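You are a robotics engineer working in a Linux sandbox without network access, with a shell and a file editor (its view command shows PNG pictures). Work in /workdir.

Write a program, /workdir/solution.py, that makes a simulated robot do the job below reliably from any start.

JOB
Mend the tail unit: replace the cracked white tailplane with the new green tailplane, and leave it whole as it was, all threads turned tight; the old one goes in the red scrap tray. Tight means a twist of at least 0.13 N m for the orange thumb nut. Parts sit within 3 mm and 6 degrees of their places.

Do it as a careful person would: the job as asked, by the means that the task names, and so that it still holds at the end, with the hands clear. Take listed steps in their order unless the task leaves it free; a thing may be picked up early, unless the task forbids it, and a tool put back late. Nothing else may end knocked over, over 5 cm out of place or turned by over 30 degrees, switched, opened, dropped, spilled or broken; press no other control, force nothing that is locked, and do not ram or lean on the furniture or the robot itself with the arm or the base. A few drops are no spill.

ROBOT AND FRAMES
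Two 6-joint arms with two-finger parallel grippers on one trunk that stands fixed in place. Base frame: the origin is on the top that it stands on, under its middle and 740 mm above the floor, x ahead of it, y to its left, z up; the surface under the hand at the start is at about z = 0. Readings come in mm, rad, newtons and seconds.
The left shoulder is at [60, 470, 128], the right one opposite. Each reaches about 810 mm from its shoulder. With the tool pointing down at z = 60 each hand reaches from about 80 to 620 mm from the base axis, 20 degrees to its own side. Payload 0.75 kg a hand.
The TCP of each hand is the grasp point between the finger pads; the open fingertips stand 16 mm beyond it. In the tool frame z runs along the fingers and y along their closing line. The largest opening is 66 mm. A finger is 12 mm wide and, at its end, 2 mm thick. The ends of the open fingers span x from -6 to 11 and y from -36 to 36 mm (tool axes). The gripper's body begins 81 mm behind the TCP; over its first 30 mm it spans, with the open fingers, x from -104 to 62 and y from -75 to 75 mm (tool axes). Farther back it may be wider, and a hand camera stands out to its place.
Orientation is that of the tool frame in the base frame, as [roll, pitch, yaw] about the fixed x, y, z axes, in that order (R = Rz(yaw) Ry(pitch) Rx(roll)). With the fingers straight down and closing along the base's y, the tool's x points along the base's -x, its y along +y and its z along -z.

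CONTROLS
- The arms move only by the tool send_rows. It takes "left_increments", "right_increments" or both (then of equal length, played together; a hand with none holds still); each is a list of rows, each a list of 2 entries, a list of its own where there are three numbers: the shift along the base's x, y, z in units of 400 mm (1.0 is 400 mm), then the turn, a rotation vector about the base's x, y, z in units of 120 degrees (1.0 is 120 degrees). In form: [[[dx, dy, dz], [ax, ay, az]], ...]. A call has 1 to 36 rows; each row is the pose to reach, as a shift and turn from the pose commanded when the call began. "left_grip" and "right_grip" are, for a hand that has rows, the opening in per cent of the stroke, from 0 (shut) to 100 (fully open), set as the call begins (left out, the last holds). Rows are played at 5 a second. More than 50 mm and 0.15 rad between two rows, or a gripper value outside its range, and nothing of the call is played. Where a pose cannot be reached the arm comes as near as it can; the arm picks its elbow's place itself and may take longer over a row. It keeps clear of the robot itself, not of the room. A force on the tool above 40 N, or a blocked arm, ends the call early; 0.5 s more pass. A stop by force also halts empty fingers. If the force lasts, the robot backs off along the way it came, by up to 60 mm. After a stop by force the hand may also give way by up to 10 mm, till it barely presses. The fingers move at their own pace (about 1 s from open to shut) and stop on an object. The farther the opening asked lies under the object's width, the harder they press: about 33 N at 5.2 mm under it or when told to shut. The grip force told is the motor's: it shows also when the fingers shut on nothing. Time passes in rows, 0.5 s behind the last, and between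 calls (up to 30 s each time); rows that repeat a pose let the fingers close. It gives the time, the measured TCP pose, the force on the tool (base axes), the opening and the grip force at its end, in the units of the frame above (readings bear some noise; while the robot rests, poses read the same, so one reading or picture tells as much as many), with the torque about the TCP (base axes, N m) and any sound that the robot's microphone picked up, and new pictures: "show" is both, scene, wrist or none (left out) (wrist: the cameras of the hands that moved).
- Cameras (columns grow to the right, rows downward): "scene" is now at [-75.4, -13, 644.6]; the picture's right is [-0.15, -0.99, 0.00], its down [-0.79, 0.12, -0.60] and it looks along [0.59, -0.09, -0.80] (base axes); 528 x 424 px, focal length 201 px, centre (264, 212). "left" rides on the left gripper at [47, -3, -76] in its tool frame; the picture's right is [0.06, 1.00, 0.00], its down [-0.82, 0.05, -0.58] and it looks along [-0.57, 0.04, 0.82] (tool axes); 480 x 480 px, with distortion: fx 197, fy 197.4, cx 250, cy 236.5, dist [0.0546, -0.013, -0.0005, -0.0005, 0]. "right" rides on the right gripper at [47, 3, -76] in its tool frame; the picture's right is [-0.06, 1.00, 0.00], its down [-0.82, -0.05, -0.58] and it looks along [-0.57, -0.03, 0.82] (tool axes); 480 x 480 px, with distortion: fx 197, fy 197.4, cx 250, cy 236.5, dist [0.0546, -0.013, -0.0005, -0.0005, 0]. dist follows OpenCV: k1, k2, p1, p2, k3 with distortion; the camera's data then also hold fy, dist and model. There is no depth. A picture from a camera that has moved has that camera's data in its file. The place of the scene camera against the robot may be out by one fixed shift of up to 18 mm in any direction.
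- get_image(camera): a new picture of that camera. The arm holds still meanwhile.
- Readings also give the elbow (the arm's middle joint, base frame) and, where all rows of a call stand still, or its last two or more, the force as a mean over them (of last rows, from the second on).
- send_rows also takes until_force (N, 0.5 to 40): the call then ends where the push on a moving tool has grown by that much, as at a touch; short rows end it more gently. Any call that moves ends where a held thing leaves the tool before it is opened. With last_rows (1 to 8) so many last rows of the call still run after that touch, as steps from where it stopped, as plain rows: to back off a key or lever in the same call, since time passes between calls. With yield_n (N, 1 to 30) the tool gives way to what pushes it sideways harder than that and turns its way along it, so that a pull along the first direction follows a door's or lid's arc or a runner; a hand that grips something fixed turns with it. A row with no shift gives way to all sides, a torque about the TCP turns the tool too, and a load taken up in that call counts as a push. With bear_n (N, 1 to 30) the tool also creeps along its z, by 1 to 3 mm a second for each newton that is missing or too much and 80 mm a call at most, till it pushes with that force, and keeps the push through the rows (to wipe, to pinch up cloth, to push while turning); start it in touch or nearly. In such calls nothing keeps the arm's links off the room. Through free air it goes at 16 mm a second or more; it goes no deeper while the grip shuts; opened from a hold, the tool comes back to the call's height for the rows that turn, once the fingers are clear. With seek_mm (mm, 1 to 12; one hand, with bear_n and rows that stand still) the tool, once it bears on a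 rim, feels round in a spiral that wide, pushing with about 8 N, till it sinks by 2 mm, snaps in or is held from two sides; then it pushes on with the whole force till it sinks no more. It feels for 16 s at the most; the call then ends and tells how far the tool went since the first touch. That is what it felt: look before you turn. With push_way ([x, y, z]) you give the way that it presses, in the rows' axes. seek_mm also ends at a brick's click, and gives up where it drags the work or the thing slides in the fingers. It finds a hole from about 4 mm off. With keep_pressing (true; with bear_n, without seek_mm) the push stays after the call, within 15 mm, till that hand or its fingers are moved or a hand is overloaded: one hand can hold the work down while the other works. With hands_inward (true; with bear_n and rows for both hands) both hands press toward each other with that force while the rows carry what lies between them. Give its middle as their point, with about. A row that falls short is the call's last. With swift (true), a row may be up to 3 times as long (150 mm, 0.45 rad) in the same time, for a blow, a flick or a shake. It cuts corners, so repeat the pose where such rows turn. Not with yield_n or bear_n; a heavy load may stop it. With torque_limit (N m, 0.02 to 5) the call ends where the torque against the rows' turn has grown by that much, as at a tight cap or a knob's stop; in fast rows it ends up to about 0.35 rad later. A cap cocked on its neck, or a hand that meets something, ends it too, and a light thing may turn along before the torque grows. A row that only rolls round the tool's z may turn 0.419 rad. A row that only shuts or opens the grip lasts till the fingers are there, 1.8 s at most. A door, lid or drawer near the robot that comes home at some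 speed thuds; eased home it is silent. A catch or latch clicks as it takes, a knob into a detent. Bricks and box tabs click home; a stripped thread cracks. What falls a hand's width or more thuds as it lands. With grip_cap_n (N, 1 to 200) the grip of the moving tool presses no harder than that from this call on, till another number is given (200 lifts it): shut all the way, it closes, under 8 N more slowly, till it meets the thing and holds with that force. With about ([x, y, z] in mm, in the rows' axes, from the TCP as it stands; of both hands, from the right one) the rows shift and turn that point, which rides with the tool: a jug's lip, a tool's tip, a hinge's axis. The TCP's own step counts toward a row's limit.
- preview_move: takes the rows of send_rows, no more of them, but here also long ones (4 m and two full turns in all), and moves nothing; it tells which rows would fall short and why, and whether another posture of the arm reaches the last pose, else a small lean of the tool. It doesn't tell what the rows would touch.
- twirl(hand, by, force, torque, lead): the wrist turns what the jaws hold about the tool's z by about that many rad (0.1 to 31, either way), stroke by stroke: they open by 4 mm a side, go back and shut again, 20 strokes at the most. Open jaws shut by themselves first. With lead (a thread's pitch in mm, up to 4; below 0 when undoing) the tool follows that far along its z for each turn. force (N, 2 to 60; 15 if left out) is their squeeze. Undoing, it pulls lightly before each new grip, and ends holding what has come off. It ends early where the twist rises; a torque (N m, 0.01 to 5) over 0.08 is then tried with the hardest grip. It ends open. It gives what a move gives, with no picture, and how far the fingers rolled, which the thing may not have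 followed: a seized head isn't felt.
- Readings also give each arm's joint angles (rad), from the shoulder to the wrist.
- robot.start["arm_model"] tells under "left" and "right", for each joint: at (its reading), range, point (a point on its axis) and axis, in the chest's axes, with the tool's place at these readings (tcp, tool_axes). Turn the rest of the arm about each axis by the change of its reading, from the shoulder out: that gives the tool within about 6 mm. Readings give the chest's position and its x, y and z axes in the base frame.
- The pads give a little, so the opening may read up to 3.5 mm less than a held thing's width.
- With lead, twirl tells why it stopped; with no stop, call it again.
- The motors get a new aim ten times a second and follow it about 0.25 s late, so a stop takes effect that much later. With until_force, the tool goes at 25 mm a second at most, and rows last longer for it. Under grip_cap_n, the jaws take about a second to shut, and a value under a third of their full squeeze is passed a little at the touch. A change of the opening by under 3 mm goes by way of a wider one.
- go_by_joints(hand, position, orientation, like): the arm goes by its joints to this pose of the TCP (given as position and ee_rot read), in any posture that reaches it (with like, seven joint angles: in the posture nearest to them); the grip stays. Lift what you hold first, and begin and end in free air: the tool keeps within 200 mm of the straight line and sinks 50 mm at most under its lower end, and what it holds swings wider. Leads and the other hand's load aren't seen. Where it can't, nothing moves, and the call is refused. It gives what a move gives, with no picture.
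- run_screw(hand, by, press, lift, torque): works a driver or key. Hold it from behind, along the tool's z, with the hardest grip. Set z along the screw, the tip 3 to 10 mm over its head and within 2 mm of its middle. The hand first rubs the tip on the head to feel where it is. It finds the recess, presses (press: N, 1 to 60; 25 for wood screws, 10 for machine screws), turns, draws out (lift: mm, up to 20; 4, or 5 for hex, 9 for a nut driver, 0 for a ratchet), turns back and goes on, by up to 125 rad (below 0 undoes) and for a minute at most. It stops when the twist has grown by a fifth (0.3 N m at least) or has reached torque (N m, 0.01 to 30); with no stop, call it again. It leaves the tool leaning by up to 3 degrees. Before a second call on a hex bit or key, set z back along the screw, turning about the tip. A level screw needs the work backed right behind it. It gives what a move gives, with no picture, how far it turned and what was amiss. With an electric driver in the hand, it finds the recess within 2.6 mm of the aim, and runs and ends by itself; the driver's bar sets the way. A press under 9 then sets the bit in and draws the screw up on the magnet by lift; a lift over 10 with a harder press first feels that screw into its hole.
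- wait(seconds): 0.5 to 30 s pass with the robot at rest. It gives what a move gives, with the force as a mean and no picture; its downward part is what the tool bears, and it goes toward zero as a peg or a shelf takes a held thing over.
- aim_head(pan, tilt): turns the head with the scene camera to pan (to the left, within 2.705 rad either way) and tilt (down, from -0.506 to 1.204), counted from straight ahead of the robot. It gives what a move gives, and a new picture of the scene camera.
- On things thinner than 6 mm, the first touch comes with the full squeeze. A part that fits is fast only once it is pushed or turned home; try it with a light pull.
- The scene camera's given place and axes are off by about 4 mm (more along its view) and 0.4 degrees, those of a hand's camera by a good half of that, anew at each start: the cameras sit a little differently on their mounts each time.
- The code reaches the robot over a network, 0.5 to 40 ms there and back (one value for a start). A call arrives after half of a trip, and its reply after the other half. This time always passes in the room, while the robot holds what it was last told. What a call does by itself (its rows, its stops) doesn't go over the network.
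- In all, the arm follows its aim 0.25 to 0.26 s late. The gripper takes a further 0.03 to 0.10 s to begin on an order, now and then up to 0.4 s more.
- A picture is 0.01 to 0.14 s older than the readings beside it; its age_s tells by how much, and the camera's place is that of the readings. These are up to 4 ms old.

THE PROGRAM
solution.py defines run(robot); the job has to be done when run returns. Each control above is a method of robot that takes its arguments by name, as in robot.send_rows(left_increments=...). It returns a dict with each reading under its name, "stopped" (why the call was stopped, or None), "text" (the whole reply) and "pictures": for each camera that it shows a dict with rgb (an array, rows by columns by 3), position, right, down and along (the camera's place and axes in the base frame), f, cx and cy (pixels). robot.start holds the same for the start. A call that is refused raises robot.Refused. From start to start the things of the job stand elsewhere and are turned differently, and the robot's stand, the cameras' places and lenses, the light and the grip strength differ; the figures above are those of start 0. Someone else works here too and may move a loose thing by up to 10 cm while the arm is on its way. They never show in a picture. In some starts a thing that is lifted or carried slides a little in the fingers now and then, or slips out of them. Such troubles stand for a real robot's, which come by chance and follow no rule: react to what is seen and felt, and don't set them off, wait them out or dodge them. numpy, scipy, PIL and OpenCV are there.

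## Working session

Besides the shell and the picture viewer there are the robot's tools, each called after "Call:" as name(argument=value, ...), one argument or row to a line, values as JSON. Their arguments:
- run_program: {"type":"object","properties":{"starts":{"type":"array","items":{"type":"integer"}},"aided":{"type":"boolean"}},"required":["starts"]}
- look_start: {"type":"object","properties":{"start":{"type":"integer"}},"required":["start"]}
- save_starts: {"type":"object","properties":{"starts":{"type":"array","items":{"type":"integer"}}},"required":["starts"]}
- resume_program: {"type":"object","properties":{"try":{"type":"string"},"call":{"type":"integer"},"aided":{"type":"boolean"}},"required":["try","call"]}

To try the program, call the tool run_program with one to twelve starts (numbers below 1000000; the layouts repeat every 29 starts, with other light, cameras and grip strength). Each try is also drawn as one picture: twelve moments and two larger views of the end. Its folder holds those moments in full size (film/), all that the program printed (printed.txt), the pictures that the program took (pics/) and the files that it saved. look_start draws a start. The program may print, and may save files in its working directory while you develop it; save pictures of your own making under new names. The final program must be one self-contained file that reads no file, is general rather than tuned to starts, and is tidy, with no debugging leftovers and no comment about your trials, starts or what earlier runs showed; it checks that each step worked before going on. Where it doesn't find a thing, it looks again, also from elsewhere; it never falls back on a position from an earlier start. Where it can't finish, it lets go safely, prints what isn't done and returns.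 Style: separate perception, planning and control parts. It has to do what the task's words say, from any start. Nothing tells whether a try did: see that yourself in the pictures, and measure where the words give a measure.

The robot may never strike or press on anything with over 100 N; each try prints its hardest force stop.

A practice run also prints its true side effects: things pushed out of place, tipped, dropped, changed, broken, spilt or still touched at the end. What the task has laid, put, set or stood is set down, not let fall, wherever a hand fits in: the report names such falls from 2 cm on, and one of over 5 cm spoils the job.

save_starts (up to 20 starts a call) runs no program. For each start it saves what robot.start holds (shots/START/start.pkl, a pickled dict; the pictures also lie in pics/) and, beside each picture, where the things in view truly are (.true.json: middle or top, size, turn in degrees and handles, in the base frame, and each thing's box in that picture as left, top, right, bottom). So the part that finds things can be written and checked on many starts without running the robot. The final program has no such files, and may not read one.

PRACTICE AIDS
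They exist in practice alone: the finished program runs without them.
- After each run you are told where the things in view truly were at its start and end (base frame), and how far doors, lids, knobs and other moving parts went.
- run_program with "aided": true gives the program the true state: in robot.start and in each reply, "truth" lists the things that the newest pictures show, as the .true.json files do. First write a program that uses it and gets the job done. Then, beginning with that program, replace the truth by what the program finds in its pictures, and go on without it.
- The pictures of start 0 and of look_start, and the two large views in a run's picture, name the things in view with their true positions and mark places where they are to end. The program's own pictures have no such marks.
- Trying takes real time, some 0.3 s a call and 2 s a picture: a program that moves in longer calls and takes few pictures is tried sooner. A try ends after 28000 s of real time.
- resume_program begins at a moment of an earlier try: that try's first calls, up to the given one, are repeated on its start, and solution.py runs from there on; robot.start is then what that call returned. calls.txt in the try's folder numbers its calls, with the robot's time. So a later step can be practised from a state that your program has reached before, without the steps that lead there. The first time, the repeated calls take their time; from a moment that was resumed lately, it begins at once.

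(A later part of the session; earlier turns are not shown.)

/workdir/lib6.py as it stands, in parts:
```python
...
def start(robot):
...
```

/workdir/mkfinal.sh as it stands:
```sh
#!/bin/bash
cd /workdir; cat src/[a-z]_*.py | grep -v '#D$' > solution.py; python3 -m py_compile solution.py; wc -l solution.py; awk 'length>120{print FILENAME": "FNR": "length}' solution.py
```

```bash
cd /workdir && sed -n 900,1380p solution.py
```

```text
def backed(goal, distance):
    return shifted(goal, -distance * goal[:3, 2])


def overhead(goal):
    return raised(goal, max(0.0, CLEAR_HEIGHT - goal[2, 3]))


def fingertips(opening):
    return np.array([[x, y, 16] for x in (-2, 9) for y in (-opening / 2, opening / 2)])


def hand_points(opening):
    """Points on the fingers and on the underside of the gripper's body, in the tool frame."""
    tip, root = np.array([[-2, 0, 16], [9, 2.4, 16]]), np.array([[-29, 8, -60], [23, 33, -60]])
    corners = np.array(list(itertools.product((0, 0.5, 1), (0, 1), (0,))))
    finger = np.vstack([low + corners * (high - low) for low, high in np.linspace(tip, root, 12)]) + [0, opening / 2, 0]
    body = at_height(np.mgrid[-104:63:15, -75:76:15].reshape(2, -1).T, -78.0)
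    return np.vstack([finger, finger * [1, -1, 1], body])


def crowding(goal, opening, obstacles):
    """By how many millimetres the hand comes too near to something on its way down to the goal."""
    way = [goal, backed(goal, 10)] + [raised(backed(goal, APPROACH), height) for height in (0, 15, 30, 50, 75)]
    points = np.vstack([carry(frame, hand_points(opening)) for frame in way])
    gap = np.inf
    for frame, boxes in obstacles:
        local = carry(inverse(frame), points)[:, None]
        gap = min(gap, np.maximum(boxes[:, 0] - local, local - boxes[:, 1]).max(2).min())
    return max(0.0, 4 - gap)


def strain(arm, *goals):
    """How far the arm passes its comfortable limits at these poses and when lifted clear above them."""
    worst = 0.0
    for goal, bent in [(goal, 1.0) for goal in goals] + [(overhead(goal), 0.6) for goal in goals]:
        angles = arm.angles_at(goal)
        elbow = max(bent - angles[ELBOW], 5 * (angles[ELBOW] - FOLDED)) if angles[ELBOW] > STRETCHED + 0.05 else 2.0
        worst = max(worst, elbow, abs(angles[BEND] - 0.9) - 1.1, abs(wrapped(angles[WRIST])) - 2.8)
    return worst


def cheapest(options, further_cost):
    """The option (cost, ...) that costs least in all; the further cost is reckoned only where it can matter."""
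    best = (math.inf,)
    for cost, *option in sorted(options, key=lambda option: option[0]):
        if cost >= best[0]:
            break
        best = min(best, (cost + further_cost(*option), *option), key=lambda option: option[0])
    return best


def lookouts(arm):
    """Poses from which the hand's camera sees its half of the board and the table around it."""
    places = ((0, 250), (-70, 230), (-50, 130), (-130, 130), (-130, 330), (100, 150), (100, 330))
    return [downward([x, y * arm.sign, 260]) for x, y in places]


def viewpoint(arm, thing):
    """A pose clear above a thing, or as far behind it as the arm's reach demands."""
    places = [overhead(over(shifted(thing, [-back, 0, 0]), 0)) for back in range(0, 200, 20)]
    return min(places, key=lambda place: max(strain(arm, place), 0.2))


def home(arm):
    return lookouts(arm)[0]


def nearest_arm(arms, *places):
    return min(arms, key=lambda arm: max(arm.distance_to(place) for place in places))


def parking_spots(arm):
    """Places for a nut on the arm's side of the board, the best first."""
    places = ((-35, 220), (-35, 290), (-35, 170), (-100, 290), (-100, 220), (-100, 140))
    return [flat([x, y * arm.sign, BOARD_TOP + NUT_HEIGHT]) for x, y in places]


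def bareness(view, bare, points):
    """From -1 to 1: how much of the board at these points the picture shows to be free."""
    pixels = view.project(at_height(points[:, :2], BOARD_TOP))
    return (sample(bare, pixels) * view.shows(pixels)).mean()


def upright_pitch(held):
    """The hand's pitch that stands a held nut up, as far as the gripper's body stays off the board."""
    angle = math.atan2(held[0, 2], -held[2, 2])
    return float(np.clip(angle - 2 * math.pi * (angle > 2), -0.84, 0.45))


def nut_release(scene, held, spot):
    """The tool pose that sets a held nut down on the board at this spot, as upright as may be."""
    goal = downward([0, 0, 0], 0, upright_pitch(held))
    body = carry(goal @ held, np.vstack(NUT_BODY))
    goal = shifted(goal, np.r_[spot[:2, 3] - body[:, :2].mean(0), BOARD_TOP - 0.5 - body[:, 2].min()])
    return scene.above_floor(goal, NUT_OPENING)


def held_squarely(held):
    """Whether a held nut stands along the tool's axis, well in between the fingertips."""
    return held[2, 2] < -0.99 and length(held[:3, 3] - [0, 0, NUT_DEPTH]) < 3.5


def nut_grasp(arms, scene, nut, view):
    """The arm and the tool pose that take a nut by its head, so that the hand can stand it up."""
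    axis, head = nut.frame[:3, 2], head_of(nut.frame)
    obstacles, floor, bare = scene.obstacles(nut), scene.floor_under(head), bare_board(view)
    first = math.atan2(axis[1], axis[0]) if math.hypot(*axis[:2]) > 0.3 else 0.0
    options = []
    for yaw, pitch in itertools.product(first + np.radians(np.arange(0, 360, 15)), (0, 0.22, 0.44, -0.22, -0.44, -0.8)):
        goal = scene.above_floor(backed(downward(head, yaw, pitch), NUT_DEPTH + 5), NUT_OPENING)
        held = inverse(goal) @ nut.frame
        tilt = tilt_of(downward([0, 0, 0], 0, upright_pitch(held)) @ held)
        tips = np.vstack([carry(goal, fingertips(opening)) for opening in (NUT_OPENING, NUT_OPENING + 8)])
        footing = max(0.0, 0.7 - bareness(view, bare, tips)) * (floor == BOARD_TOP)
        askew = abs(held[1, 2]) > 0.15
        cost = abs(pitch) + 0.1 * abs(wrapped(yaw)) + 3 * max(0.0, tilt - 0.4) + 0.3 * footing + 3 * askew
        options += [(cost + 0.002 * arm.distance_to(scene.stud_of(nut)), arm, goal) for arm in arms]

    def hindrance(arm, goal):
        return 2 * crowding(goal, NUT_OPENING, obstacles) + 20 * strain(arm, goal)

    _, arm, goal = cheapest(options, hindrance)
    if crowding(goal, NUT_OPENING, obstacles) > 5 or strain(arm, goal) > 0.5:
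        raise OutOfReach("a thumb nut lies where the fingers don't fit")
    return arm, goal


def chord_grasp(end, span, lean, roll):
    """A tool pose in a plane's frame: the fingers span the chord, with the camera toward one end."""
    rotation = turn([0, roll, 0]) @ turn([-end * lean, 0, 0])
    return pose(rotation, [0, span * end, 0]) @ downward([0, 0, 0], -end * math.pi / 2)


def plane_grasp(arms, scene, plane, target, usual_only=False):
    """The arm, and its tool pose in the plane's frame, that can take a plane to the target.

    The usual grasp lies beside the boom and leans outward, which lengthens the reach.
    """
    obstacles = scene.obstacles(plane)
    levelling = float(np.clip(math.atan2(plane.frame[2, 0], plane.frame[2, 2]), -0.6, 0.6))
    choices = [(16,), (0.25, 0.4), (0,)]
    if not usual_only:
        choices = [(16, -16, 45, -45, 70, -70), (0.25, 0.45, 0.65, 0, -0.25), {0, round(levelling, 1)}]
    options = []
    for arm, end, span, lean, roll in itertools.product(arms, (1, -1), *choices):
        wanted = plane.frame @ chord_grasp(end, span, lean, roll)
        goal = scene.above_floor(wanted, STROKE)
        inward = end * arm.sign * target[1, 1] < 0
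        cost = abs(lean - 0.25) + abs(span - 16) / 100 + 3 * abs(roll) + inward
        cost += apart(goal, wanted) / 5 + 20 * max(0, 0.8 + goal[2, 2])
        options.append((cost, arm, inverse(plane.frame) @ goal))

    def hindrance(arm, grasp):
        return crowding(plane.frame @ grasp, STROKE, obstacles) + 10 * strain(arm, plane.frame @ grasp, target @ grasp)

    cost, arm, grasp = cheapest(options, hindrance)
    if cost > (3.5 if usual_only else 12):
        raise OutOfReach(f"the {plane.shape.name} lies where the fingers don't fit")
    return arm, grasp


def way_out(scene, plane, hand):
    """The shift toward the hand's side that brings a plane out from under the boom, if it lies there."""
    points = carry(inverse(scene.saddle) @ plane, at_height(np.mgrid[-26:27:13, -130:131:10].reshape(2, -1).T, 0.0))
    side, distance = np.sign((inverse(scene.saddle) @ hand)[1, 3]), 0.0
    for low, high in BOOM_BOXES:
        lower = points[(points[:, 0] > low[0] - 5) & (points[:, 0] < high[0] + 5) & (points[:, 2] < low[2])]
        if (np.abs(lower[:, 1]) < high[1] + 5).any():
            distance = max(distance, high[1] + 30 - (side * lower[:, 1]).min())
    return side * distance * scene.saddle[:3, 1]


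def tray_place(tray, plane):
    """Where a plane lies in the middle of the tray, turned as little as possible."""
    yaw = yaw_of(plane) + wrapped(2 * (yaw_of(tray) - yaw_of(plane))) / 2
    return flat(tray[:3, 3] + [0, 0, TRAY_FLOOR + PLANE_THICKNESS - TRAY_HEIGHT], yaw)


# ----------------------------------------------------------------------------
# Control: one arm
# ----------------------------------------------------------------------------

MOVING_JOINTS = [0, 1, 3, 4, 5, 6]
WRIST_RANGE = 2.9


class Chain:
    """The arm's kinematics in the base frame. The wrist's angle counts clockwise from above."""

    def __init__(self, start, side):
        model = start["arm_model"][side]
        chest = pose(orthonormal(np.array(start["chest axes"]).T), start["chest position"])
        axes = unit(np.array(model["axis"])[MOVING_JOINTS]) @ chest[:3, :3].T
        self.points = carry(chest, np.array(model["point"])[MOVING_JOINTS])
        self.tool = chest @ pose(orthonormal(np.array(model["tool_axes"]).T), model["tcp"])
        self.signs = np.r_[np.ones(WRIST), np.sign(axes[WRIST] @ self.tool[:3, 2])]
        self.axes = axes * self.signs[:, None]
        self.home = self.angles_of(model["at"])

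    def angles_of(self, readings):
        return np.array(readings)[MOVING_JOINTS] * self.signs

    def forward(self, angles):
        """The tool's pose and its Jacobian."""
        frame, axes, points = np.eye(4), [], []
        for axis, point, rotation in zip(self.axes, self.points, turn(self.axes * (angles - self.home)[:, None])):
            axes.append(frame[:3, :3] @ axis)
            points.append(carry(frame, point))
            frame = frame @ pose(rotation, point - rotation @ point)
        frame, axes = frame @ self.tool, np.array(axes)
        return frame, np.vstack([np.cross(axes, frame[:3, 3] - np.array(points)).T, axes.T])

    def solve(self, goal, angles, still_shoulder=False):
        """Joint angles for a pose. With the shoulder kept still, the tool leans a little instead."""
        angles = np.array(angles, float)
        weights = np.array([1, 1, 0.15, 25, 25, 25]) if still_shoulder else np.ones(6)
        for _ in range(25):
            frame, jacobian = self.forward(angles)
            if still_shoulder:
                jacobian[:, SHOULDER] = 0
            step = np.linalg.lstsq(jacobian * weights[:, None], offset(goal, frame) * weights, rcond=None)[0]
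            angles += step / max(1.0, np.abs(step).max() / 0.4)
            angles[ELBOW] = max(angles[ELBOW], STRETCHED)
            if np.abs(step).max() < 1e-4:
                break
        return angles

    def command_for(self, angles, ways=0.0):
        """What the soft joints must be told in order to end at these angles, moving these ways."""
        wrist = carry(self.forward(angles)[0], [0, 0, -150])
        reach = (length((wrist - self.points[SHOULDER])[:2]) - 400) / 100
        sag = np.array([0, -19 - 5.4 * reach, -6.9 - 1.35 * reach, 0, 0.4 + 1.1 * reach, 0])
        play = np.array([2.1, 16.5 + 4.1 * reach, 7.5, 1.0, 3.5, 2.5])
        return angles + (sag + play * ways) / 1000


class Arm:
    """Moves one hand in the board's frame.

    `error` is what the hand's camera last showed to lie between the true pose and the one
    that is read. `command` holds the joint angles of the pose that the robot aims at.
    `load` is the part in the fingers, and `held` its frame in the tool's.
    """

    def __init__(self, robot, side):
        self.robot, self.side = robot, side
        self.sign = 1 if side == "left" else -1
        self.chain = Chain(robot.start, side)
        self.mount = CAMERA_MOUNT[side]
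        self.board = np.eye(4)
        self.error = np.zeros(6)
        self.load = self.held = None
        self.take(robot.start)
        self.command = self.angles

    def take(self, reply):
        """Notes the readings of a reply."""
        self.reply = reply
        self.reading = pose(Rotation.from_euler("xyz", reply[self.side + "_ee_rot"]).as_matrix(),
                            reply[self.side + "_position"])
        self.angles = self.chain.solve(self.reading, self.chain.angles_of(reply[self.side + "_joint angles"]))
        self.opening = reply[self.side + "_grip_width"]
        self.twist = reply[self.side + "_wrist_torque"][2]
        self.stopped = reply["stopped"]
        self.seen = None

    @property
    def pose(self):
        return displaced(inverse(self.board) @ self.reading, self.error)

    def miss(self, goal):
        return offset(goal, self.pose)

    def shift_board(self, cell):
        """Moves the board's frame by whole grid cells, and takes the hand's misplacement into it."""
        self.board = shifted(self.board, cell - self.error[:3])
        self.error[:3] = 0
        self.seen = None

    def distance_to(self, frame):
        """How far a place lies from the shoulder, seen from above."""
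        return length((carry(self.board, frame[:3, 3]) - self.chain.points[SHOULDER])[:2])

    def angles_at(self, goal, near=None, still_shoulder=False):
        return self.chain.solve(self.board @ displaced(goal, -self.error), self.angles if near is None else near,
                                still_shoulder)

    def aim_anew(self):
        """In free air: aims at the present pose outright, so that the command is known exactly."""
        command = self.chain.command_for(self.angles)
        goal = self.chain.forward(command)[0]
        self.take(self.robot.go_by_joints(
            hand=self.side, position=goal[:3, 3].tolist(), like=list(self.reply[self.side + "_joint angles"]),
            orientation=Rotation.from_matrix(goal[:3, :3]).as_euler("xyz").tolist()))
        self.command = command

    def play(self, commands, opening=None, look=False, **options):
        """Sends joint commands as rows."""
        origin = self.chain.forward(self.command)[0]
        gap = offset(self.chain.forward(commands[0])[0], origin)
        lead_in = np.linspace(self.command, commands[0], 2 + int(max(length(gap[:3]) / 40, length(gap[3:]) / 0.13)))
        steps = [offset(self.chain.forward(command)[0], origin) for command in list(lead_in[1:-1]) + commands]
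        options[self.side + "_increments"] = [[(step[:3] / 400).tolist(), (step[3:] / math.radians(120)).tolist()]
                                              for step in steps]
        if opening is not None:
            options[self.side + "_grip"] = float(np.clip(100 * opening / STROKE, 0, 100))
        if look:
            options["show"] = "wrist"
        self.take(self.robot.send_rows(**options))
        self.command = self.angles if self.stopped else commands[-1]
        if self.stopped:
            raise Trouble(self.stopped)

    def path(self, goal, stride, still_shoulder):
        """Joint commands that take the tool along the straight line to the goal."""
        start = self.pose
        whole = offset(goal, start)
        count = max(1, math.ceil(max(length(whole[:3]) / stride, length(whole[3:]) / 0.09)))
        angles, commands = self.angles, []
        for number in range(1, count + 1):
            following = self.angles_at(displaced(start, whole * number / count), angles, still_shoulder)
            if following[ELBOW] <= STRETCHED:
                raise OutOfReach("a place lies beyond the arm's reach")
            ways = np.clip((following - angles) * count / 0.001, -1, 1)
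            if number == 1 and count > 1:
                commands.append(self.chain.command_for(angles, ways))
            commands.append(self.chain.command_for(following, ways))
            angles = following
        return commands

    def move(self, goal, stride=22.0, still_shoulder=False, **options):
        """Goes straight to the goal; the wrist first turns the long way round where it must."""
        wrist = self.angles_at(goal)[WRIST]
        if abs(wrist) > WRIST_RANGE + 0.1:
            self.roll_to(wrapped(wrist))
        commands = self.path(goal, stride, still_shoulder)
        while len(commands) > 30:
            self.play(commands[:30])
            commands = self.path(goal, stride, still_shoulder)
        self.play(commands + commands[-1:], **options)

    def settle(self, goal, within=0.6, height=1.5, tries=6):
        """Repeats small moves until the tool stands at the goal."""
        for _ in range(tries):
            miss = self.miss(goal)
            if length(miss[:2]) < within and abs(miss[2]) < height and abs(miss[5]) < 0.012:
                return
            self.move(goal, stride=5, still_shoulder=length(miss[:3]) < 8 and length(miss[3:5]) < 0.025)

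    def grip(self, opening, force=200, **options):
        self.play([self.command] * 2, opening=opening, grip_cap_n=force, **options)

    def hold_for(self, goal, sink):
        """The command that keeps the hand at the goal, leaning down by `sink`, with the wrist as it is."""
        angles, lower = self.angles_at(goal), self.angles_at(raised(goal, -sink))
        command = self.chain.command_for(lower, np.clip((lower - angles) / 0.0005, -1, 1))
        return np.r_[command[:WRIST], self.command[WRIST]]

    def roll(self, angle, pace=0.4, hold=None, **options):
        """Turns the wrist alone, clockwise from above, while the other joints keep their command."""
        hold = self.command if hold is None else hold
        shares = np.linspace(0, 1, max(1, math.ceil(abs(angle) / pace)) + 1)
        commands = [hold + angle * share * np.eye(6)[WRIST] for share in shares]
        waiting = [self.command] * 2 if "opening" in options else []
        self.play(waiting + commands + commands[-1:], **options)

    def roll_to(self, angle, **options):
        self.roll(angle - self.command[WRIST], **options)

    def wiggle(self, **options):
        """Rocks the wrist less and less, so that a held thing stops sticking to what it stands on."""
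        swings = np.repeat([1, -1, 1, -1, 0.8, -0.6, 0.4, -0.2, 0], 2)
        self.play([self.command + 0.05 * swing * np.eye(6)[WRIST] for swing in swings], **options)

    def travel(self, goal, **options):
        """Up, across above everything on the board, and down to the goal."""
        if self.pose[2, 3] < CLEAR_HEIGHT - 10:
            self.move(overhead(self.pose))
        if goal[2, 3] < CLEAR_HEIGHT - 1:
            self.move(overhead(goal))
        self.move(goal, **options)

    def look(self):
        """A picture from where the hand rests. The grid in it renews the hand's true pose."""
        if self.seen is None:
            if self.side not in (self.reply.get("pictures") or {}):
                self.play([self.command], look=True)
            view = View(self.reply["pictures"][self.side])
            view.pose = self.pose @ self.mount
            view.hidden = finger_mask(view, self.mount, self.opening)
            found = GridFit(view).solve()
            view.located = found is not None
            if view.located:
                view.pose = found
                self.error = offset(found @ inverse(self.mount), inverse(self.board) @ self.reading)
            self.seen = view
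        return self.seen


# ----------------------------------------------------------------------------
# Control: looking for things with the hands' cameras
# ----------------------------------------------------------------------------

PLANE_HEIGHTS = (RACK_TOP + PLANE_THICKNESS, PLANE_TOP, BOARD_TOP + PLANE_THICKNESS, 60.0)


class Lookout:
    """Keeps the scene up to date."""

    def __init__(self, arms, scene):
        self.arms, self.scene = arms, scene

    def use(self, arm):
        """Takes the other hand out of the way."""
        for other in self.arms:
            if other is not arm and apart(other.pose, home(other)) > 30:
                other.travel(home(other))
        return arm

    def views(self, near):
        """Pictures from one lookout after the other, the nearest first."""
        places = [(arm, place) for arm in self.arms for place in lookouts(arm)]
        for arm, place in sorted(places, key=lambda item: apart(item[1], near)):
            if strain(arm, place) < 0.4:
                self.use(arm).travel(place, opening=STROKE, look=True)
                yield arm.look()

    def anchor(self, arm):
        """Ties the arm's view of the grid to the cell in which the two nuts stand; gives the saddle's frame."""
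        for place in [None] + lookouts(arm)[2:4] + lookouts(arm)[:2]:
            if place is not None:
                arm.travel(place, look=True)
            pair = nut_pair(arm.look(), NUT_TOP) if arm.look().located else None
            if pair is not None:
                cell = np.r_[GRID * np.round((pair[:2, 3] - STUDS_ON_BOARD) / GRID), 0]
                arm.shift_board(cell)
                return levelled(shifted(pair, -cell), SADDLE_TOP)
        raise Trouble("the tail unit is not in sight")

    def sight(self, arm, part):
        """Renews a part's frame from where the hand rests; if it isn't there, it counts as lost."""
        plays = (STANDING, STANDING) if part.shape is NUT else (LEVEL, LEVEL if part is self.scene.fitted else LYING)
        found = part.shape.locate(part.views + [arm.look()], self.scene.expected(part), *plays)
        if found is None:
            part.lost = True
            raise Trouble(f"the {part.shape.name} is not where it was expected")
        self.scene.place(part, found)

    def sight_loose_nut(self, arm, nut):
        """The same for a nut that may lie in any posture."""
        spots = [spot for spot in orange_spots(arm.look()) if spot.covers(nut.frame, 15)]
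        found = self.scene.nut_at(max(spots, key=lambda spot: spot.area)) if spots else None
        if found is None:
            return self.sight(arm, nut)
        if abs(found[2, 2]) > 0.99:
            found = standing_nut(arm.look(), found, nut.frame, self.scene.floor_under(head_of(found)))
        self.scene.place(nut, found)

    def sight_load(self, arm, needed=True):
        """Renews the frame of what the hand holds."""
        part, view = arm.load, arm.look()
        if arm.opening < 8:
            raise Trouble(f"the {part.shape.name} has slipped out")
        play = NUT_IN_HAND if part.shape is NUT else PLANE_IN_HAND
        found = part.shape.locate([view], arm.pose @ arm.held, play, play) if arm.held[2, 2] < -0.5 else None
        if found is not None:
            arm.held = inverse(arm.pose) @ found
        elif needed:
            raise Trouble(f"the {part.shape.name} is not seen in the hand")
        part.frame = arm.pose @ arm.held

    def sight_unit(self, arm):
        """Renews the saddle's frame from the two nuts on its studs."""
        pair = nut_pair(arm.look(), NUT_TOP) if arm.look().located else None
        if pair is None:
            raise Trouble("the two thumb nuts are not seen on their studs")
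        self.scene.saddle = levelled(pair, SADDLE_TOP)

    def search(self, shape, heights, near):
```

```bash
cd /workdir && sed -n 1380,1840p solution.py
```

```text
    def search(self, shape, heights, near):
        """Looks all over the work place for a thing that lies level at one of these heights."""
        for view in self.views(near):
            rough = shape.search(view, heights)
            found = None if rough is None else shape.locate([view], rough, LEVEL, LEVEL)
            if found is not None:
                return found
        raise OutOfReach(f"the {shape.name} is nowhere in sight")

    def find_tray(self, arm):
        """Renews the tray's frame; if it isn't where it was, looks all over the work place."""
        found = None if self.scene.tray is None else TRAY.locate([arm.look()], self.scene.tray, LEVEL, PUSHED)
        self.scene.tray = self.search(TRAY, [BOARD_TOP + TRAY_HEIGHT], home(arm)) if found is None else found

    def find_plane(self, plane):
        """Looks all over the work place for a plane. One that is loose may lie aslant, so it takes several views."""
        shape, plane.views, guesses = plane.shape, [], []
        if plane is self.scene.fitted:
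            return self.scene.place(plane, self.search(shape, [PLANE_TOP], self.scene.seat))
        found, share = None, 0.0
        for view in self.views(plane.frame):
            rough = shape.search(view, PLANE_HEIGHTS) if view.located else None
            if rough is not None:
                plane.views.append(view)
                guesses.append(rough)
                found, share = best_fit(shape.match_fallen(plane.views, guess) for guess in guesses[-3:])
                if share > 0.8 and len(guesses) >= 3:
                    break
        if share < 0.55:
            raise OutOfReach(f"the {shape.name} is nowhere in sight")
        self.scene.place(plane, found)

    def find_nut(self, nut):
        """Looks all over the work place for a nut. One that is found on its stud counts as screwed on."""
        scene, nut.parked = self.scene, False
        if nut.screwed is not None:
            self.find_plane(scene.fitted)
        others = [scene.expected(other) for other in scene.nuts if other is not nut and not other.lost]
        for view in self.views(scene.expected(nut)):
            for spot in orange_spots(view):
                if scene.fitted is not None and spot.covers(scene.on_stud(nut, THREAD / 2), 6):
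                    nut.screwed, nut.lost = UNDONE if nut.screwed is None else nut.screwed, False
                    return
                found = None if any(spot.covers(other, 12) for other in others) else scene.nut_at(spot)
                if found is not None:
                    nut.screwed = None
                    scene.place(nut, found)
                    return
        raise OutOfReach("a thumb nut is nowhere in sight")

    def find_studs(self):
        """Renews the saddle's frame from its bare studs."""
        saddle = self.scene.saddle
        arm = self.use(nearest_arm(self.arms, saddle))
        for shift in ([-55, 0, 0], [20, 0, 0], [-40, 45 * arm.sign, 0], [-75, 0, 40]):
            arm.travel(over(shifted(saddle, shift), 50), opening=STROKE, look=True)
            found = BARE_STUDS.locate([arm.look()], saddle, LEVEL, PUSHED) if arm.look().located else None
            if found is not None:
                self.scene.saddle = found
                return
        raise Trouble("the studs are not in sight")


# ----------------------------------------------------------------------------
# Control: the job, step by step
# ----------------------------------------------------------------------------

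TRIES = 7
TIGHT = 0.17
DITHER = [(0, 0)] * 2 + list(ring(0.8, 5)[[0, 2, 4, 1, 3]])


class Job:
    """Each step begins with what is known of the scene, so that it can be tried again after any trouble."""

    def __init__(self, robot):
        self.troubles = (Trouble, robot.Refused, ArithmeticError, ValueError)
        self.arms = [Arm(robot, "left"), Arm(robot, "right")]
        self.scene = Scene()
        self.eyes = Lookout(self.arms, self.scene)
        self.twists = {nut: [] for nut in self.scene.nuts}
        for arm in self.arms:
            arm.board = flat(np.r_[sum(either.reading[:2, 3] for either in self.arms) / 2, 0])
            mount = measure_mount(View(robot.start["pictures"][arm.side]), arm.side, arm.opening)
            arm.mount = arm.mount if mount is None else mount

    def survey(self):
        scene = self.scene
        for arm, other in zip(self.arms, self.arms[::-1]):
            arm.aim_anew()
            scene.saddle = self.eyes.anchor(arm)
            other.board = arm.board if arm is self.arms[0] else other.board
            arm.travel(home(arm))
        scene.origin = scene.saddle
        for part in scene.nuts + [scene.old]:
            scene.place(part, scene.expected(part))
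        self.eyes.find_tray(self.arms[1])
        scene.rack = self.eyes.search(NEW_PLANE, PLANE_HEIGHTS[:1], home(self.arms[0]))
        scene.place(scene.new, scene.rack)

    def lower_over_studs(self, arm, seat, rise):
        """Lowers the load to its seat. `rise` is its height above the seat when it meets the studs' tips."""
        for dither in DITHER:
            hover = shifted(seat, [*dither, rise + 1.5])
            arm.move(hover @ inverse(arm.held), stride=6, look=True)
            self.eyes.sight_load(arm)
            goal = hover @ inverse(arm.held)
            arm.settle(goal, within=0.3, height=0.7)
            arm.move(raised(goal, -8), stride=1.6, still_shoulder=True, look=True)
            self.eyes.sight_load(arm)
            if carry(arm.load.frame, HOLES)[:, 2].max() < hover[2, 3] - 3.3:
                arm.move(seat @ inverse(arm.held), stride=3)
                return
            arm.move(raised(goal, 4), stride=3)
        raise Trouble(f"the {arm.load.shape.name} does not go over the studs")

    # A nut on its stud

    def approach_stud(self, nut, wrist):
        """Brings the open fingers just above a nut on its stud, with the wrist at this angle."""
        arm = self.eyes.use(nearest_arm(self.arms, self.scene.expected(nut)))
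        arm.travel(over(self.scene.expected(nut), 75), opening=NUT_OPENING)
        arm.roll_to(wrist, look=True)
        self.eyes.sight(arm, nut)
        arm.move(over(nut.frame, APPROACH, yaw_of(arm.pose)), look=True)
        return arm

    def clasp(self, arm, nut, wrist, force, sink):
        """Takes the nut with the wrist at this angle; gives the command that leans the hand on it."""
        if arm.opening < NUT_OPENING - 5 or abs(arm.command[WRIST] - wrist) > 0.2:
            arm.roll_to(wrist, opening=NUT_OPENING, look=True)
        self.eyes.sight(arm, nut)
        goal = clasp_pose(self.scene, nut, yaw_of(arm.pose))
        arm.settle(goal, within=0.6, height=1.3)
        arm.grip(0, force)
        if not 16.5 < arm.opening < 22:
            raise Trouble("the thumb nut is not between the fingers")
        return arm.hold_for(goal, sink)

    def unscrew(self, nut):
        """Turns a nut off its stud and lifts it; gives the arm that holds it."""
        arm = self.approach_stud(nut, WRIST_RANGE)
        for _ in range(14):
            hold = self.clasp(arm, nut, WRIST_RANGE, 25, 0.0)
            if nut.screwed >= THREAD:
                arm.roll(-0.5, pace=0.06, hold=hold)
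                hold = None
            if nut.screwed > UNDONE:
                arm.roll_to(-WRIST_RANGE, hold=hold)
                nut.screwed -= 2 * WRIST_RANGE
            if nut.screwed <= UNDONE and self.lift_off(arm, nut):
                return arm
        raise Trouble("the thumb nut does not come off")

    def lift_off(self, arm, nut):
        """Lifts an undone nut; tells whether the unit stays behind, and if not, sets it down again."""
        low = arm.pose
        arm.load, nut.screwed = nut, None
        arm.held = inverse(low) @ flat([*low[:2, 3], self.scene.on_stud(nut, 0)[2, 3]], yaw_of(low))
        arm.move(raised(low, 14), stride=4, look=True)
        plane = self.scene.fitted
        still, risen = (plane.shape.fit([arm.look()], raised(self.scene.seat, height), LEVEL) for height in (0, 12))
        if risen[1] > still[1] + 0.2:
            arm.load, nut.screwed = None, 0.0
            arm.move(low, stride=4)
            return False
        if still[1] > plane.shape.quorum:
            self.scene.place(plane, still[0])
        return True

    def screw_on(self, arm, nut):
        """Turns a nut down in long strokes, and then in short ones till its twist tells that it is tight."""
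        nut.screwed = max(nut.screwed, 0.0)
        while nut.screwed < THREAD - 3.1:
            hold = self.clasp(arm, nut, -WRIST_RANGE, 200, 1.5)
            angle = min(2 * WRIST_RANGE, THREAD - 3 - nut.screwed)
            nut.screwed += angle
            arm.roll(angle, hold=hold)
        hold, twists, borne = self.clasp(arm, nut, -WRIST_RANGE, 200, 1.0), self.twists[nut], 0.0
        while True:
            idle = np.median(twists[:9]) if len(twists) > 8 else 0.04
            twist, rising = (np.mean(twists[-count:]) - idle if len(twists) > 3 else 0.0 for count in (4, 2))
            if twist > TIGHT or borne > 0.6:
                return
            if nut.screwed > 2.2 * THREAD:
                raise Trouble("the thumb nut does not come tight")
            if arm.command[WRIST] > WRIST_RANGE - 0.2 or arm.pose[2, 3] < LOWEST_CLASP - 2.8:
                hold = self.clasp(arm, nut, -WRIST_RANGE, 200, 1.0)
            step = 0.05 if rising > 0.05 else 0.2
            borne = borne + step if twist > 0.12 else 0.0
            nut.screwed += step
            arm.roll(step, pace=step / 3, hold=hold)
            hold = None
            twists.append(arm.twist)

    # A loose nut

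    def pick_nut(self, nut):
        """Takes a loose nut as it lies; gives the arm that holds it."""
        arm = self.eyes.use(nearest_arm(self.arms, nut.frame))
        arm.travel(viewpoint(arm, nut.frame), opening=NUT_OPENING, look=True)
        self.eyes.sight_loose_nut(arm, nut)
        for _ in range(3):
            planned, (arm, goal) = nut.frame, nut_grasp(self.arms, self.scene, nut, arm.look())
            self.eyes.use(arm).travel(backed(goal, APPROACH), opening=NUT_OPENING, look=True)
            self.eyes.sight_loose_nut(arm, nut)
            if apart(nut.frame, planned) < 8 and nut.frame[:3, 2] @ planned[:3, 2] > 0.95:
                break
        goal = self.scene.above_floor(shifted(goal, head_of(nut.frame) - head_of(planned)), NUT_OPENING)
        arm.move(goal, stride=5)
        arm.settle(goal, within=0.8, height=1.0)
        arm.grip(0, look=True)
        if not 12 < arm.opening < 23:
            raise Trouble("the thumb nut is not between the fingers")
        standing = flat(nut.frame[:3, 3], yaw_of(goal))
        arm.load, arm.held = nut, inverse(arm.pose) @ (standing if tilt_of(nut.frame) < 0.1 else nut.frame)
        arm.held[1, 3] = 0
        self.eyes.sight_load(arm, needed=False)
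        arm.move(backed(arm.pose, APPROACH), stride=8)
        return arm

    def park(self, arm):
        """Sets the held nut down on a free spot of the board."""
        nut, choices = arm.load, []
        for spot in parking_spots(arm):
            arm.travel(overhead(over(spot, 0)), look=True)
            around = np.vstack([ring(radius, 24) for radius in (6, 13, 20, 27, 34)]) + spot[:2, 3]
            choices.append((bareness(arm.look(), bare_board(arm.look()), around), spot))
            if choices[-1][0] > 0.92:
                break
        spot = max(choices, key=lambda choice: choice[0])[1]
        arm.travel(raised(nut_release(self.scene, arm.held, spot), 15), look=True)
        self.eyes.sight_load(arm, needed=False)
        arm.move(nut_release(self.scene, arm.held, spot), stride=4)
        arm.grip(NUT_OPENING)
        arm.load, nut.frame, nut.parked = None, spot, held_squarely(arm.held)
        arm.move(backed(arm.pose, 35), stride=10, look=True)
        if nut.parked:
            self.eyes.sight(arm, nut)

    def fetch_nut(self, nut):
        """Takes a loose nut squarely; one that lies otherwise is first stood up. Gives the arm."""
        for _ in range(5):
            arm = self.pick_nut(nut)
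            if held_squarely(arm.held):
                return arm
            self.park(arm)
        raise Trouble("the thumb nut does not stand up")

    # A loose plane

    def clasp_plane(self, arm, plane, goal):
        arm.move(goal, stride=7)
        arm.settle(goal, within=1.0, height=1.2)
        arm.grip(0, look=True)
        if not 40 < arm.opening < 54:
            raise Trouble(f"the {plane.shape.name} is not between the fingers")

    def pick_plane(self, plane, target, usual_only=False):
        """Takes a plane and lifts it clear of the studs; gives the arm that holds it."""
        plane.frame = self.scene.expected(plane)
        for last in (False, True):
            arm, grasp = plane_grasp(self.arms, self.scene, plane, target, usual_only)
            goal = backed(plane.frame @ grasp, APPROACH + 6)
            self.eyes.use(arm).travel(goal if last else overhead(goal), opening=STROKE, look=True)
            self.eyes.sight(arm, plane)
        self.clasp_plane(arm, plane, self.scene.above_floor(plane.frame @ grasp, STROKE))
        arm.load, arm.held, plane.views = plane, inverse(arm.pose) @ plane.frame, []
        self.scene.fitted = None
        self.eyes.sight_load(arm, needed=False)
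        sideways = way_out(self.scene, plane.frame, arm.pose)
        if sideways.any():
            arm.move(shifted(arm.pose, sideways + [0, 0, 5]), stride=6)
        arm.move(raised(arm.pose, 32), stride=3, look=True)
        self.eyes.sight_load(arm, needed=False)
        return arm

    def lay_down(self, arm):
        """Lays the held plane down: the old one in the tray, the new one on its rack."""
        plane, scene = arm.load, self.scene
        place = tray_place(scene.tray, plane.frame) if plane is scene.old else scene.rack
        arm.travel(overhead(place @ inverse(arm.held)), look=True)
        self.eyes.sight_load(arm, needed=False)
        arm.move(raised(place, 45) @ inverse(arm.held), look=True)
        self.eyes.sight_load(arm, needed=False)
        if plane is scene.old:
            tray = TRAY.locate([arm.look()], scene.tray, LEVEL, LEVEL)
            place = tray_place(scene.tray if tray is None else tray, plane.frame)
        arm.move(scene.above_floor(raised(place, 0.5) @ inverse(arm.held), 54), stride=6)
        arm.grip(60)
        arm.load, plane.frame = None, place
        arm.move(raised(arm.pose, 60), stride=10, look=True)
        self.eyes.sight(arm, plane)

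    def drag_unit(self, arm):
        """Slides the held unit to where it first stood. The hand trails under load, so it aims a little beyond."""
        scene = self.scene
        for _ in range(5):
            self.eyes.sight_unit(arm)
            if lies_at(scene.saddle, scene.origin, 0.8):
                return
            goal = scene.origin @ inverse(scene.saddle) @ arm.pose
            lead = 1.5 * arm.miss(goal) / max(apart(goal, arm.pose), 2.0)
            arm.move(raised(displaced(goal, lead), 0.5), stride=2)
            arm.wiggle(look=True)

    # The steps

    def take_off_nut(self, nut):
        """Leaves the nut standing on the board. One that can't be got at now is left for later."""
        try:
            if nut.lost:
                self.eyes.find_nut(nut)
            if not nut.parked:
                self.park(self.fetch_nut(nut) if nut.screwed is None else self.unscrew(nut))
        except OutOfReach:
            if nut.screwed is not None:
                raise
            nut.lost = True

    def scrap_old_plane(self):
        plane, scene = self.scene.old, self.scene
        if plane.lost:
            self.eyes.find_plane(plane)
        if not scene.scrapped:
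            arm = self.pick_plane(plane, tray_place(scene.tray, scene.expected(plane)))
            self.lay_down(arm)
            self.eyes.find_tray(arm)
        if not scene.scrapped:
            raise Trouble("the white tailplane does not lie in the tray")

    def fit_new_plane(self):
        plane, scene = self.scene.new, self.scene
        if plane.lost:
            self.eyes.find_plane(plane)
        if not lies_at(plane.frame, scene.seat, 3):
            if not lies_at(plane.frame, scene.rack, 12):
                self.lay_down(self.pick_plane(plane, scene.rack))
            self.eyes.find_studs()
            arm = self.pick_plane(plane, scene.seat, usual_only=True)
            arm.travel(raised(scene.seat, STUD_HEIGHT + 15) @ inverse(arm.held), look=True)
            self.eyes.sight_load(arm)
            self.lower_over_studs(arm, scene.seat, STUD_HEIGHT)
            arm.grip(STROKE)
            arm.load, plane.frame = None, scene.seat
            arm.move(raised(arm.pose, 40), stride=8, look=True)
            self.eyes.sight(arm, plane)
            if not lies_at(plane.frame, scene.seat, 3):
                raise Trouble("the green tailplane does not lie on the saddle")
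        scene.fitted = plane
        scene.place(plane, plane.frame)

    def put_on_nut(self, nut):
        scene = self.scene
        if scene.new.lost:
            self.eyes.find_plane(scene.new)
        if nut.lost:
            self.eyes.find_nut(nut)
        if nut.screwed is None:
            arm = self.fetch_nut(nut)
            arm.travel(over(shifted(scene.stud_of(nut), [14, 0, 0]), 50), look=True)
            self.eyes.sight_load(arm)
            stud = STUD_END.locate([arm.look()], scene.stud_of(nut), STANDING)
            if stud is not None:
                scene.saddle = shifted(scene.saddle, (stud - scene.stud_of(nut))[:3, 3])
            seat = raised(scene.on_stud(nut, 0), -1)
            self.lower_over_studs(arm, seat, SADDLE_TOP + STUD_HEIGHT + NUT_HEIGHT - seat[2, 3])
            arm.load, nut.screwed = None, 0.0
        else:
            arm = self.approach_stud(nut, -WRIST_RANGE)
        self.screw_on(arm, nut)
        arm.grip(NUT_OPENING)
        arm.move(raised(arm.pose, 40), stride=10, look=True)
        seen = NUT.locate([arm.look()], scene.expected(nut), UPRIGHT) if arm.look().located else None
        if seen is not None and seen[2, 3] > NUT_TOP + 3:
            self.twists[nut].clear()
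            self.park(self.unscrew(nut))
            raise Trouble("the thumb nut has jammed above the tailplane")
        self.eyes.sight(arm, nut)
        self.eyes.sight(arm, scene.new)
        scene.place(nut, nut.frame)

    def slide_unit_back(self):
        """Turning the nuts shifts the whole unit a little on the board; this puts it back."""
        plane, scene = self.scene.new, self.scene
        if plane.lost:
            self.eyes.find_plane(plane)
        plane.frame = scene.seat
        arm, grasp = plane_grasp(self.arms, scene, plane, scene.seat, usual_only=True)
        self.eyes.use(arm).travel(backed(scene.seat @ grasp, APPROACH + 6), opening=STROKE, look=True)
        self.eyes.sight_unit(arm)
        for _ in range(3):
            if scene.in_place(1.3):
                break
            self.clasp_plane(arm, plane, scene.seat @ grasp)
            self.drag_unit(arm)
            arm.grip(STROKE)
            arm.move(backed(arm.pose, APPROACH + 6), stride=8, look=True)
            self.eyes.sight_unit(arm)
        if not scene.in_place(2.2):
            raise Trouble("the tail unit does not slide back")

    def clear_hands(self):
        self.eyes.use(None)

    def recover(self):
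        """Brings both hands into free air, and sets down what they still hold."""
        self.scene.old.lost = self.scene.new.lost = True
        for arm in self.arms:
            if arm.load is not None:
                arm.grip(0)
                if arm.opening < 8:
                    arm.load.frame, arm.load.lost, arm.load = arm.pose @ arm.held, True, None
            if arm.load is None:
                arm.grip(arm.opening + 15)
            if arm.pose[2, 3] < CLEAR_HEIGHT - 10:
                if arm.load is None or arm.load.shape is NUT:
                    arm.move(backed(arm.pose, APPROACH), stride=8)
                arm.move(overhead(arm.pose), stride=10)
            arm.aim_anew()
            if arm.load is not None:
                (self.park if arm.load.shape is NUT else self.lay_down)(arm)

    def attempt(self, step, troubled=False):
        """Tries a step till it works; tells whether it did."""
        for _ in range(TRIES):
            try:
                if troubled:
                    self.recover()
                step()
                return True
            except self.troubles as trouble:
                print(f"Trouble: {trouble}")
                troubled = True
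        return False

    def steps(self):
        nuts = list(zip(("right", "left"), self.scene.nuts))
        return ([("finding the parts", self.survey)]
                + [(f"taking off the {side} nut", partial(self.take_off_nut, nut)) for side, nut in nuts]
                + [("laying the white tailplane in the tray", self.scrap_old_plane)]
                + [(f"making the {side} nut ready", partial(self.take_off_nut, nut)) for side, nut in nuts]
                + [("fitting the green tailplane", self.fit_new_plane)]
                + [(f"tightening the {side} nut", partial(self.put_on_nut, nut)) for side, nut in nuts]
                + [("sliding the unit back", self.slide_unit_back), ("taking the hands away", self.clear_hands)])

    def run(self):
        steps = self.steps()
        for number, (_, step) in enumerate(steps):
            if not self.attempt(step):
                self.attempt(self.clear_hands, troubled=True)
                print("Not done: " + "; ".join(name for name, _ in steps[number:]) + ".")
                return
        print("The tail unit is mended.")


def run(robot):
    Job(robot).run()
```

```bash
cd /workdir && tail -c 120 src/b_view.py | cat -A | tail -8; head -c 100 src/c_things.py | cat -A | head -5; python3 - <<'E'
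import re
s=open('/workdir/solution.py').read()
print([m.start() for m in re.finditer(r'\n{4,}',s)])
E
```

```text
) < 0.25:$
                self.share, self.spread = share, spread  #D$
                return found$
        return None$
$
$
$
# ----------------------------------------------------------------------------$
# Perception: the t[16371]
```

```bash
cd /workdir && python3 - <<'E'
p='/workdir/src/b_view.py'
s=open(p).read()
s=s.rstrip('\n')+'\n\n\n'
open(p,'w').write(s)
E
./mkfinal.sh && python3 - <<'E'
import re
s=open('/workdir/solution.py').read()
print([m.start() for m in re.finditer(r'\n{4,}',s)])
E
python3 -m pyflakes solution.py 2>&1 | head; grep -n "truth\|open(\|#D\|dbg\|pickle\|imwrite" solution.py; cp solution.py old/solution_v7.py
```

```text
1838 solution.py
[16371]
python3.13: No module named pyflakes
```

```bash
cd /workdir && python3 - <<'E'
p='/workdir/src/b_view.py'
s=open(p).read()
s=s.rstrip('\n')+'\n'
open(p,'w').write(s)
E
./mkfinal.sh && python3 - <<'E'
import re
s=open('/workdir/solution.py').read()
print([m.start() for m in re.finditer(r'\n{4,}',s)])
E
cp solution.py old/solution_v7.py; md5sum solution.py
```

```text
1836 solution.py
[]
878d3ddfb65679694661bbdc4db0105e  solution.py
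```

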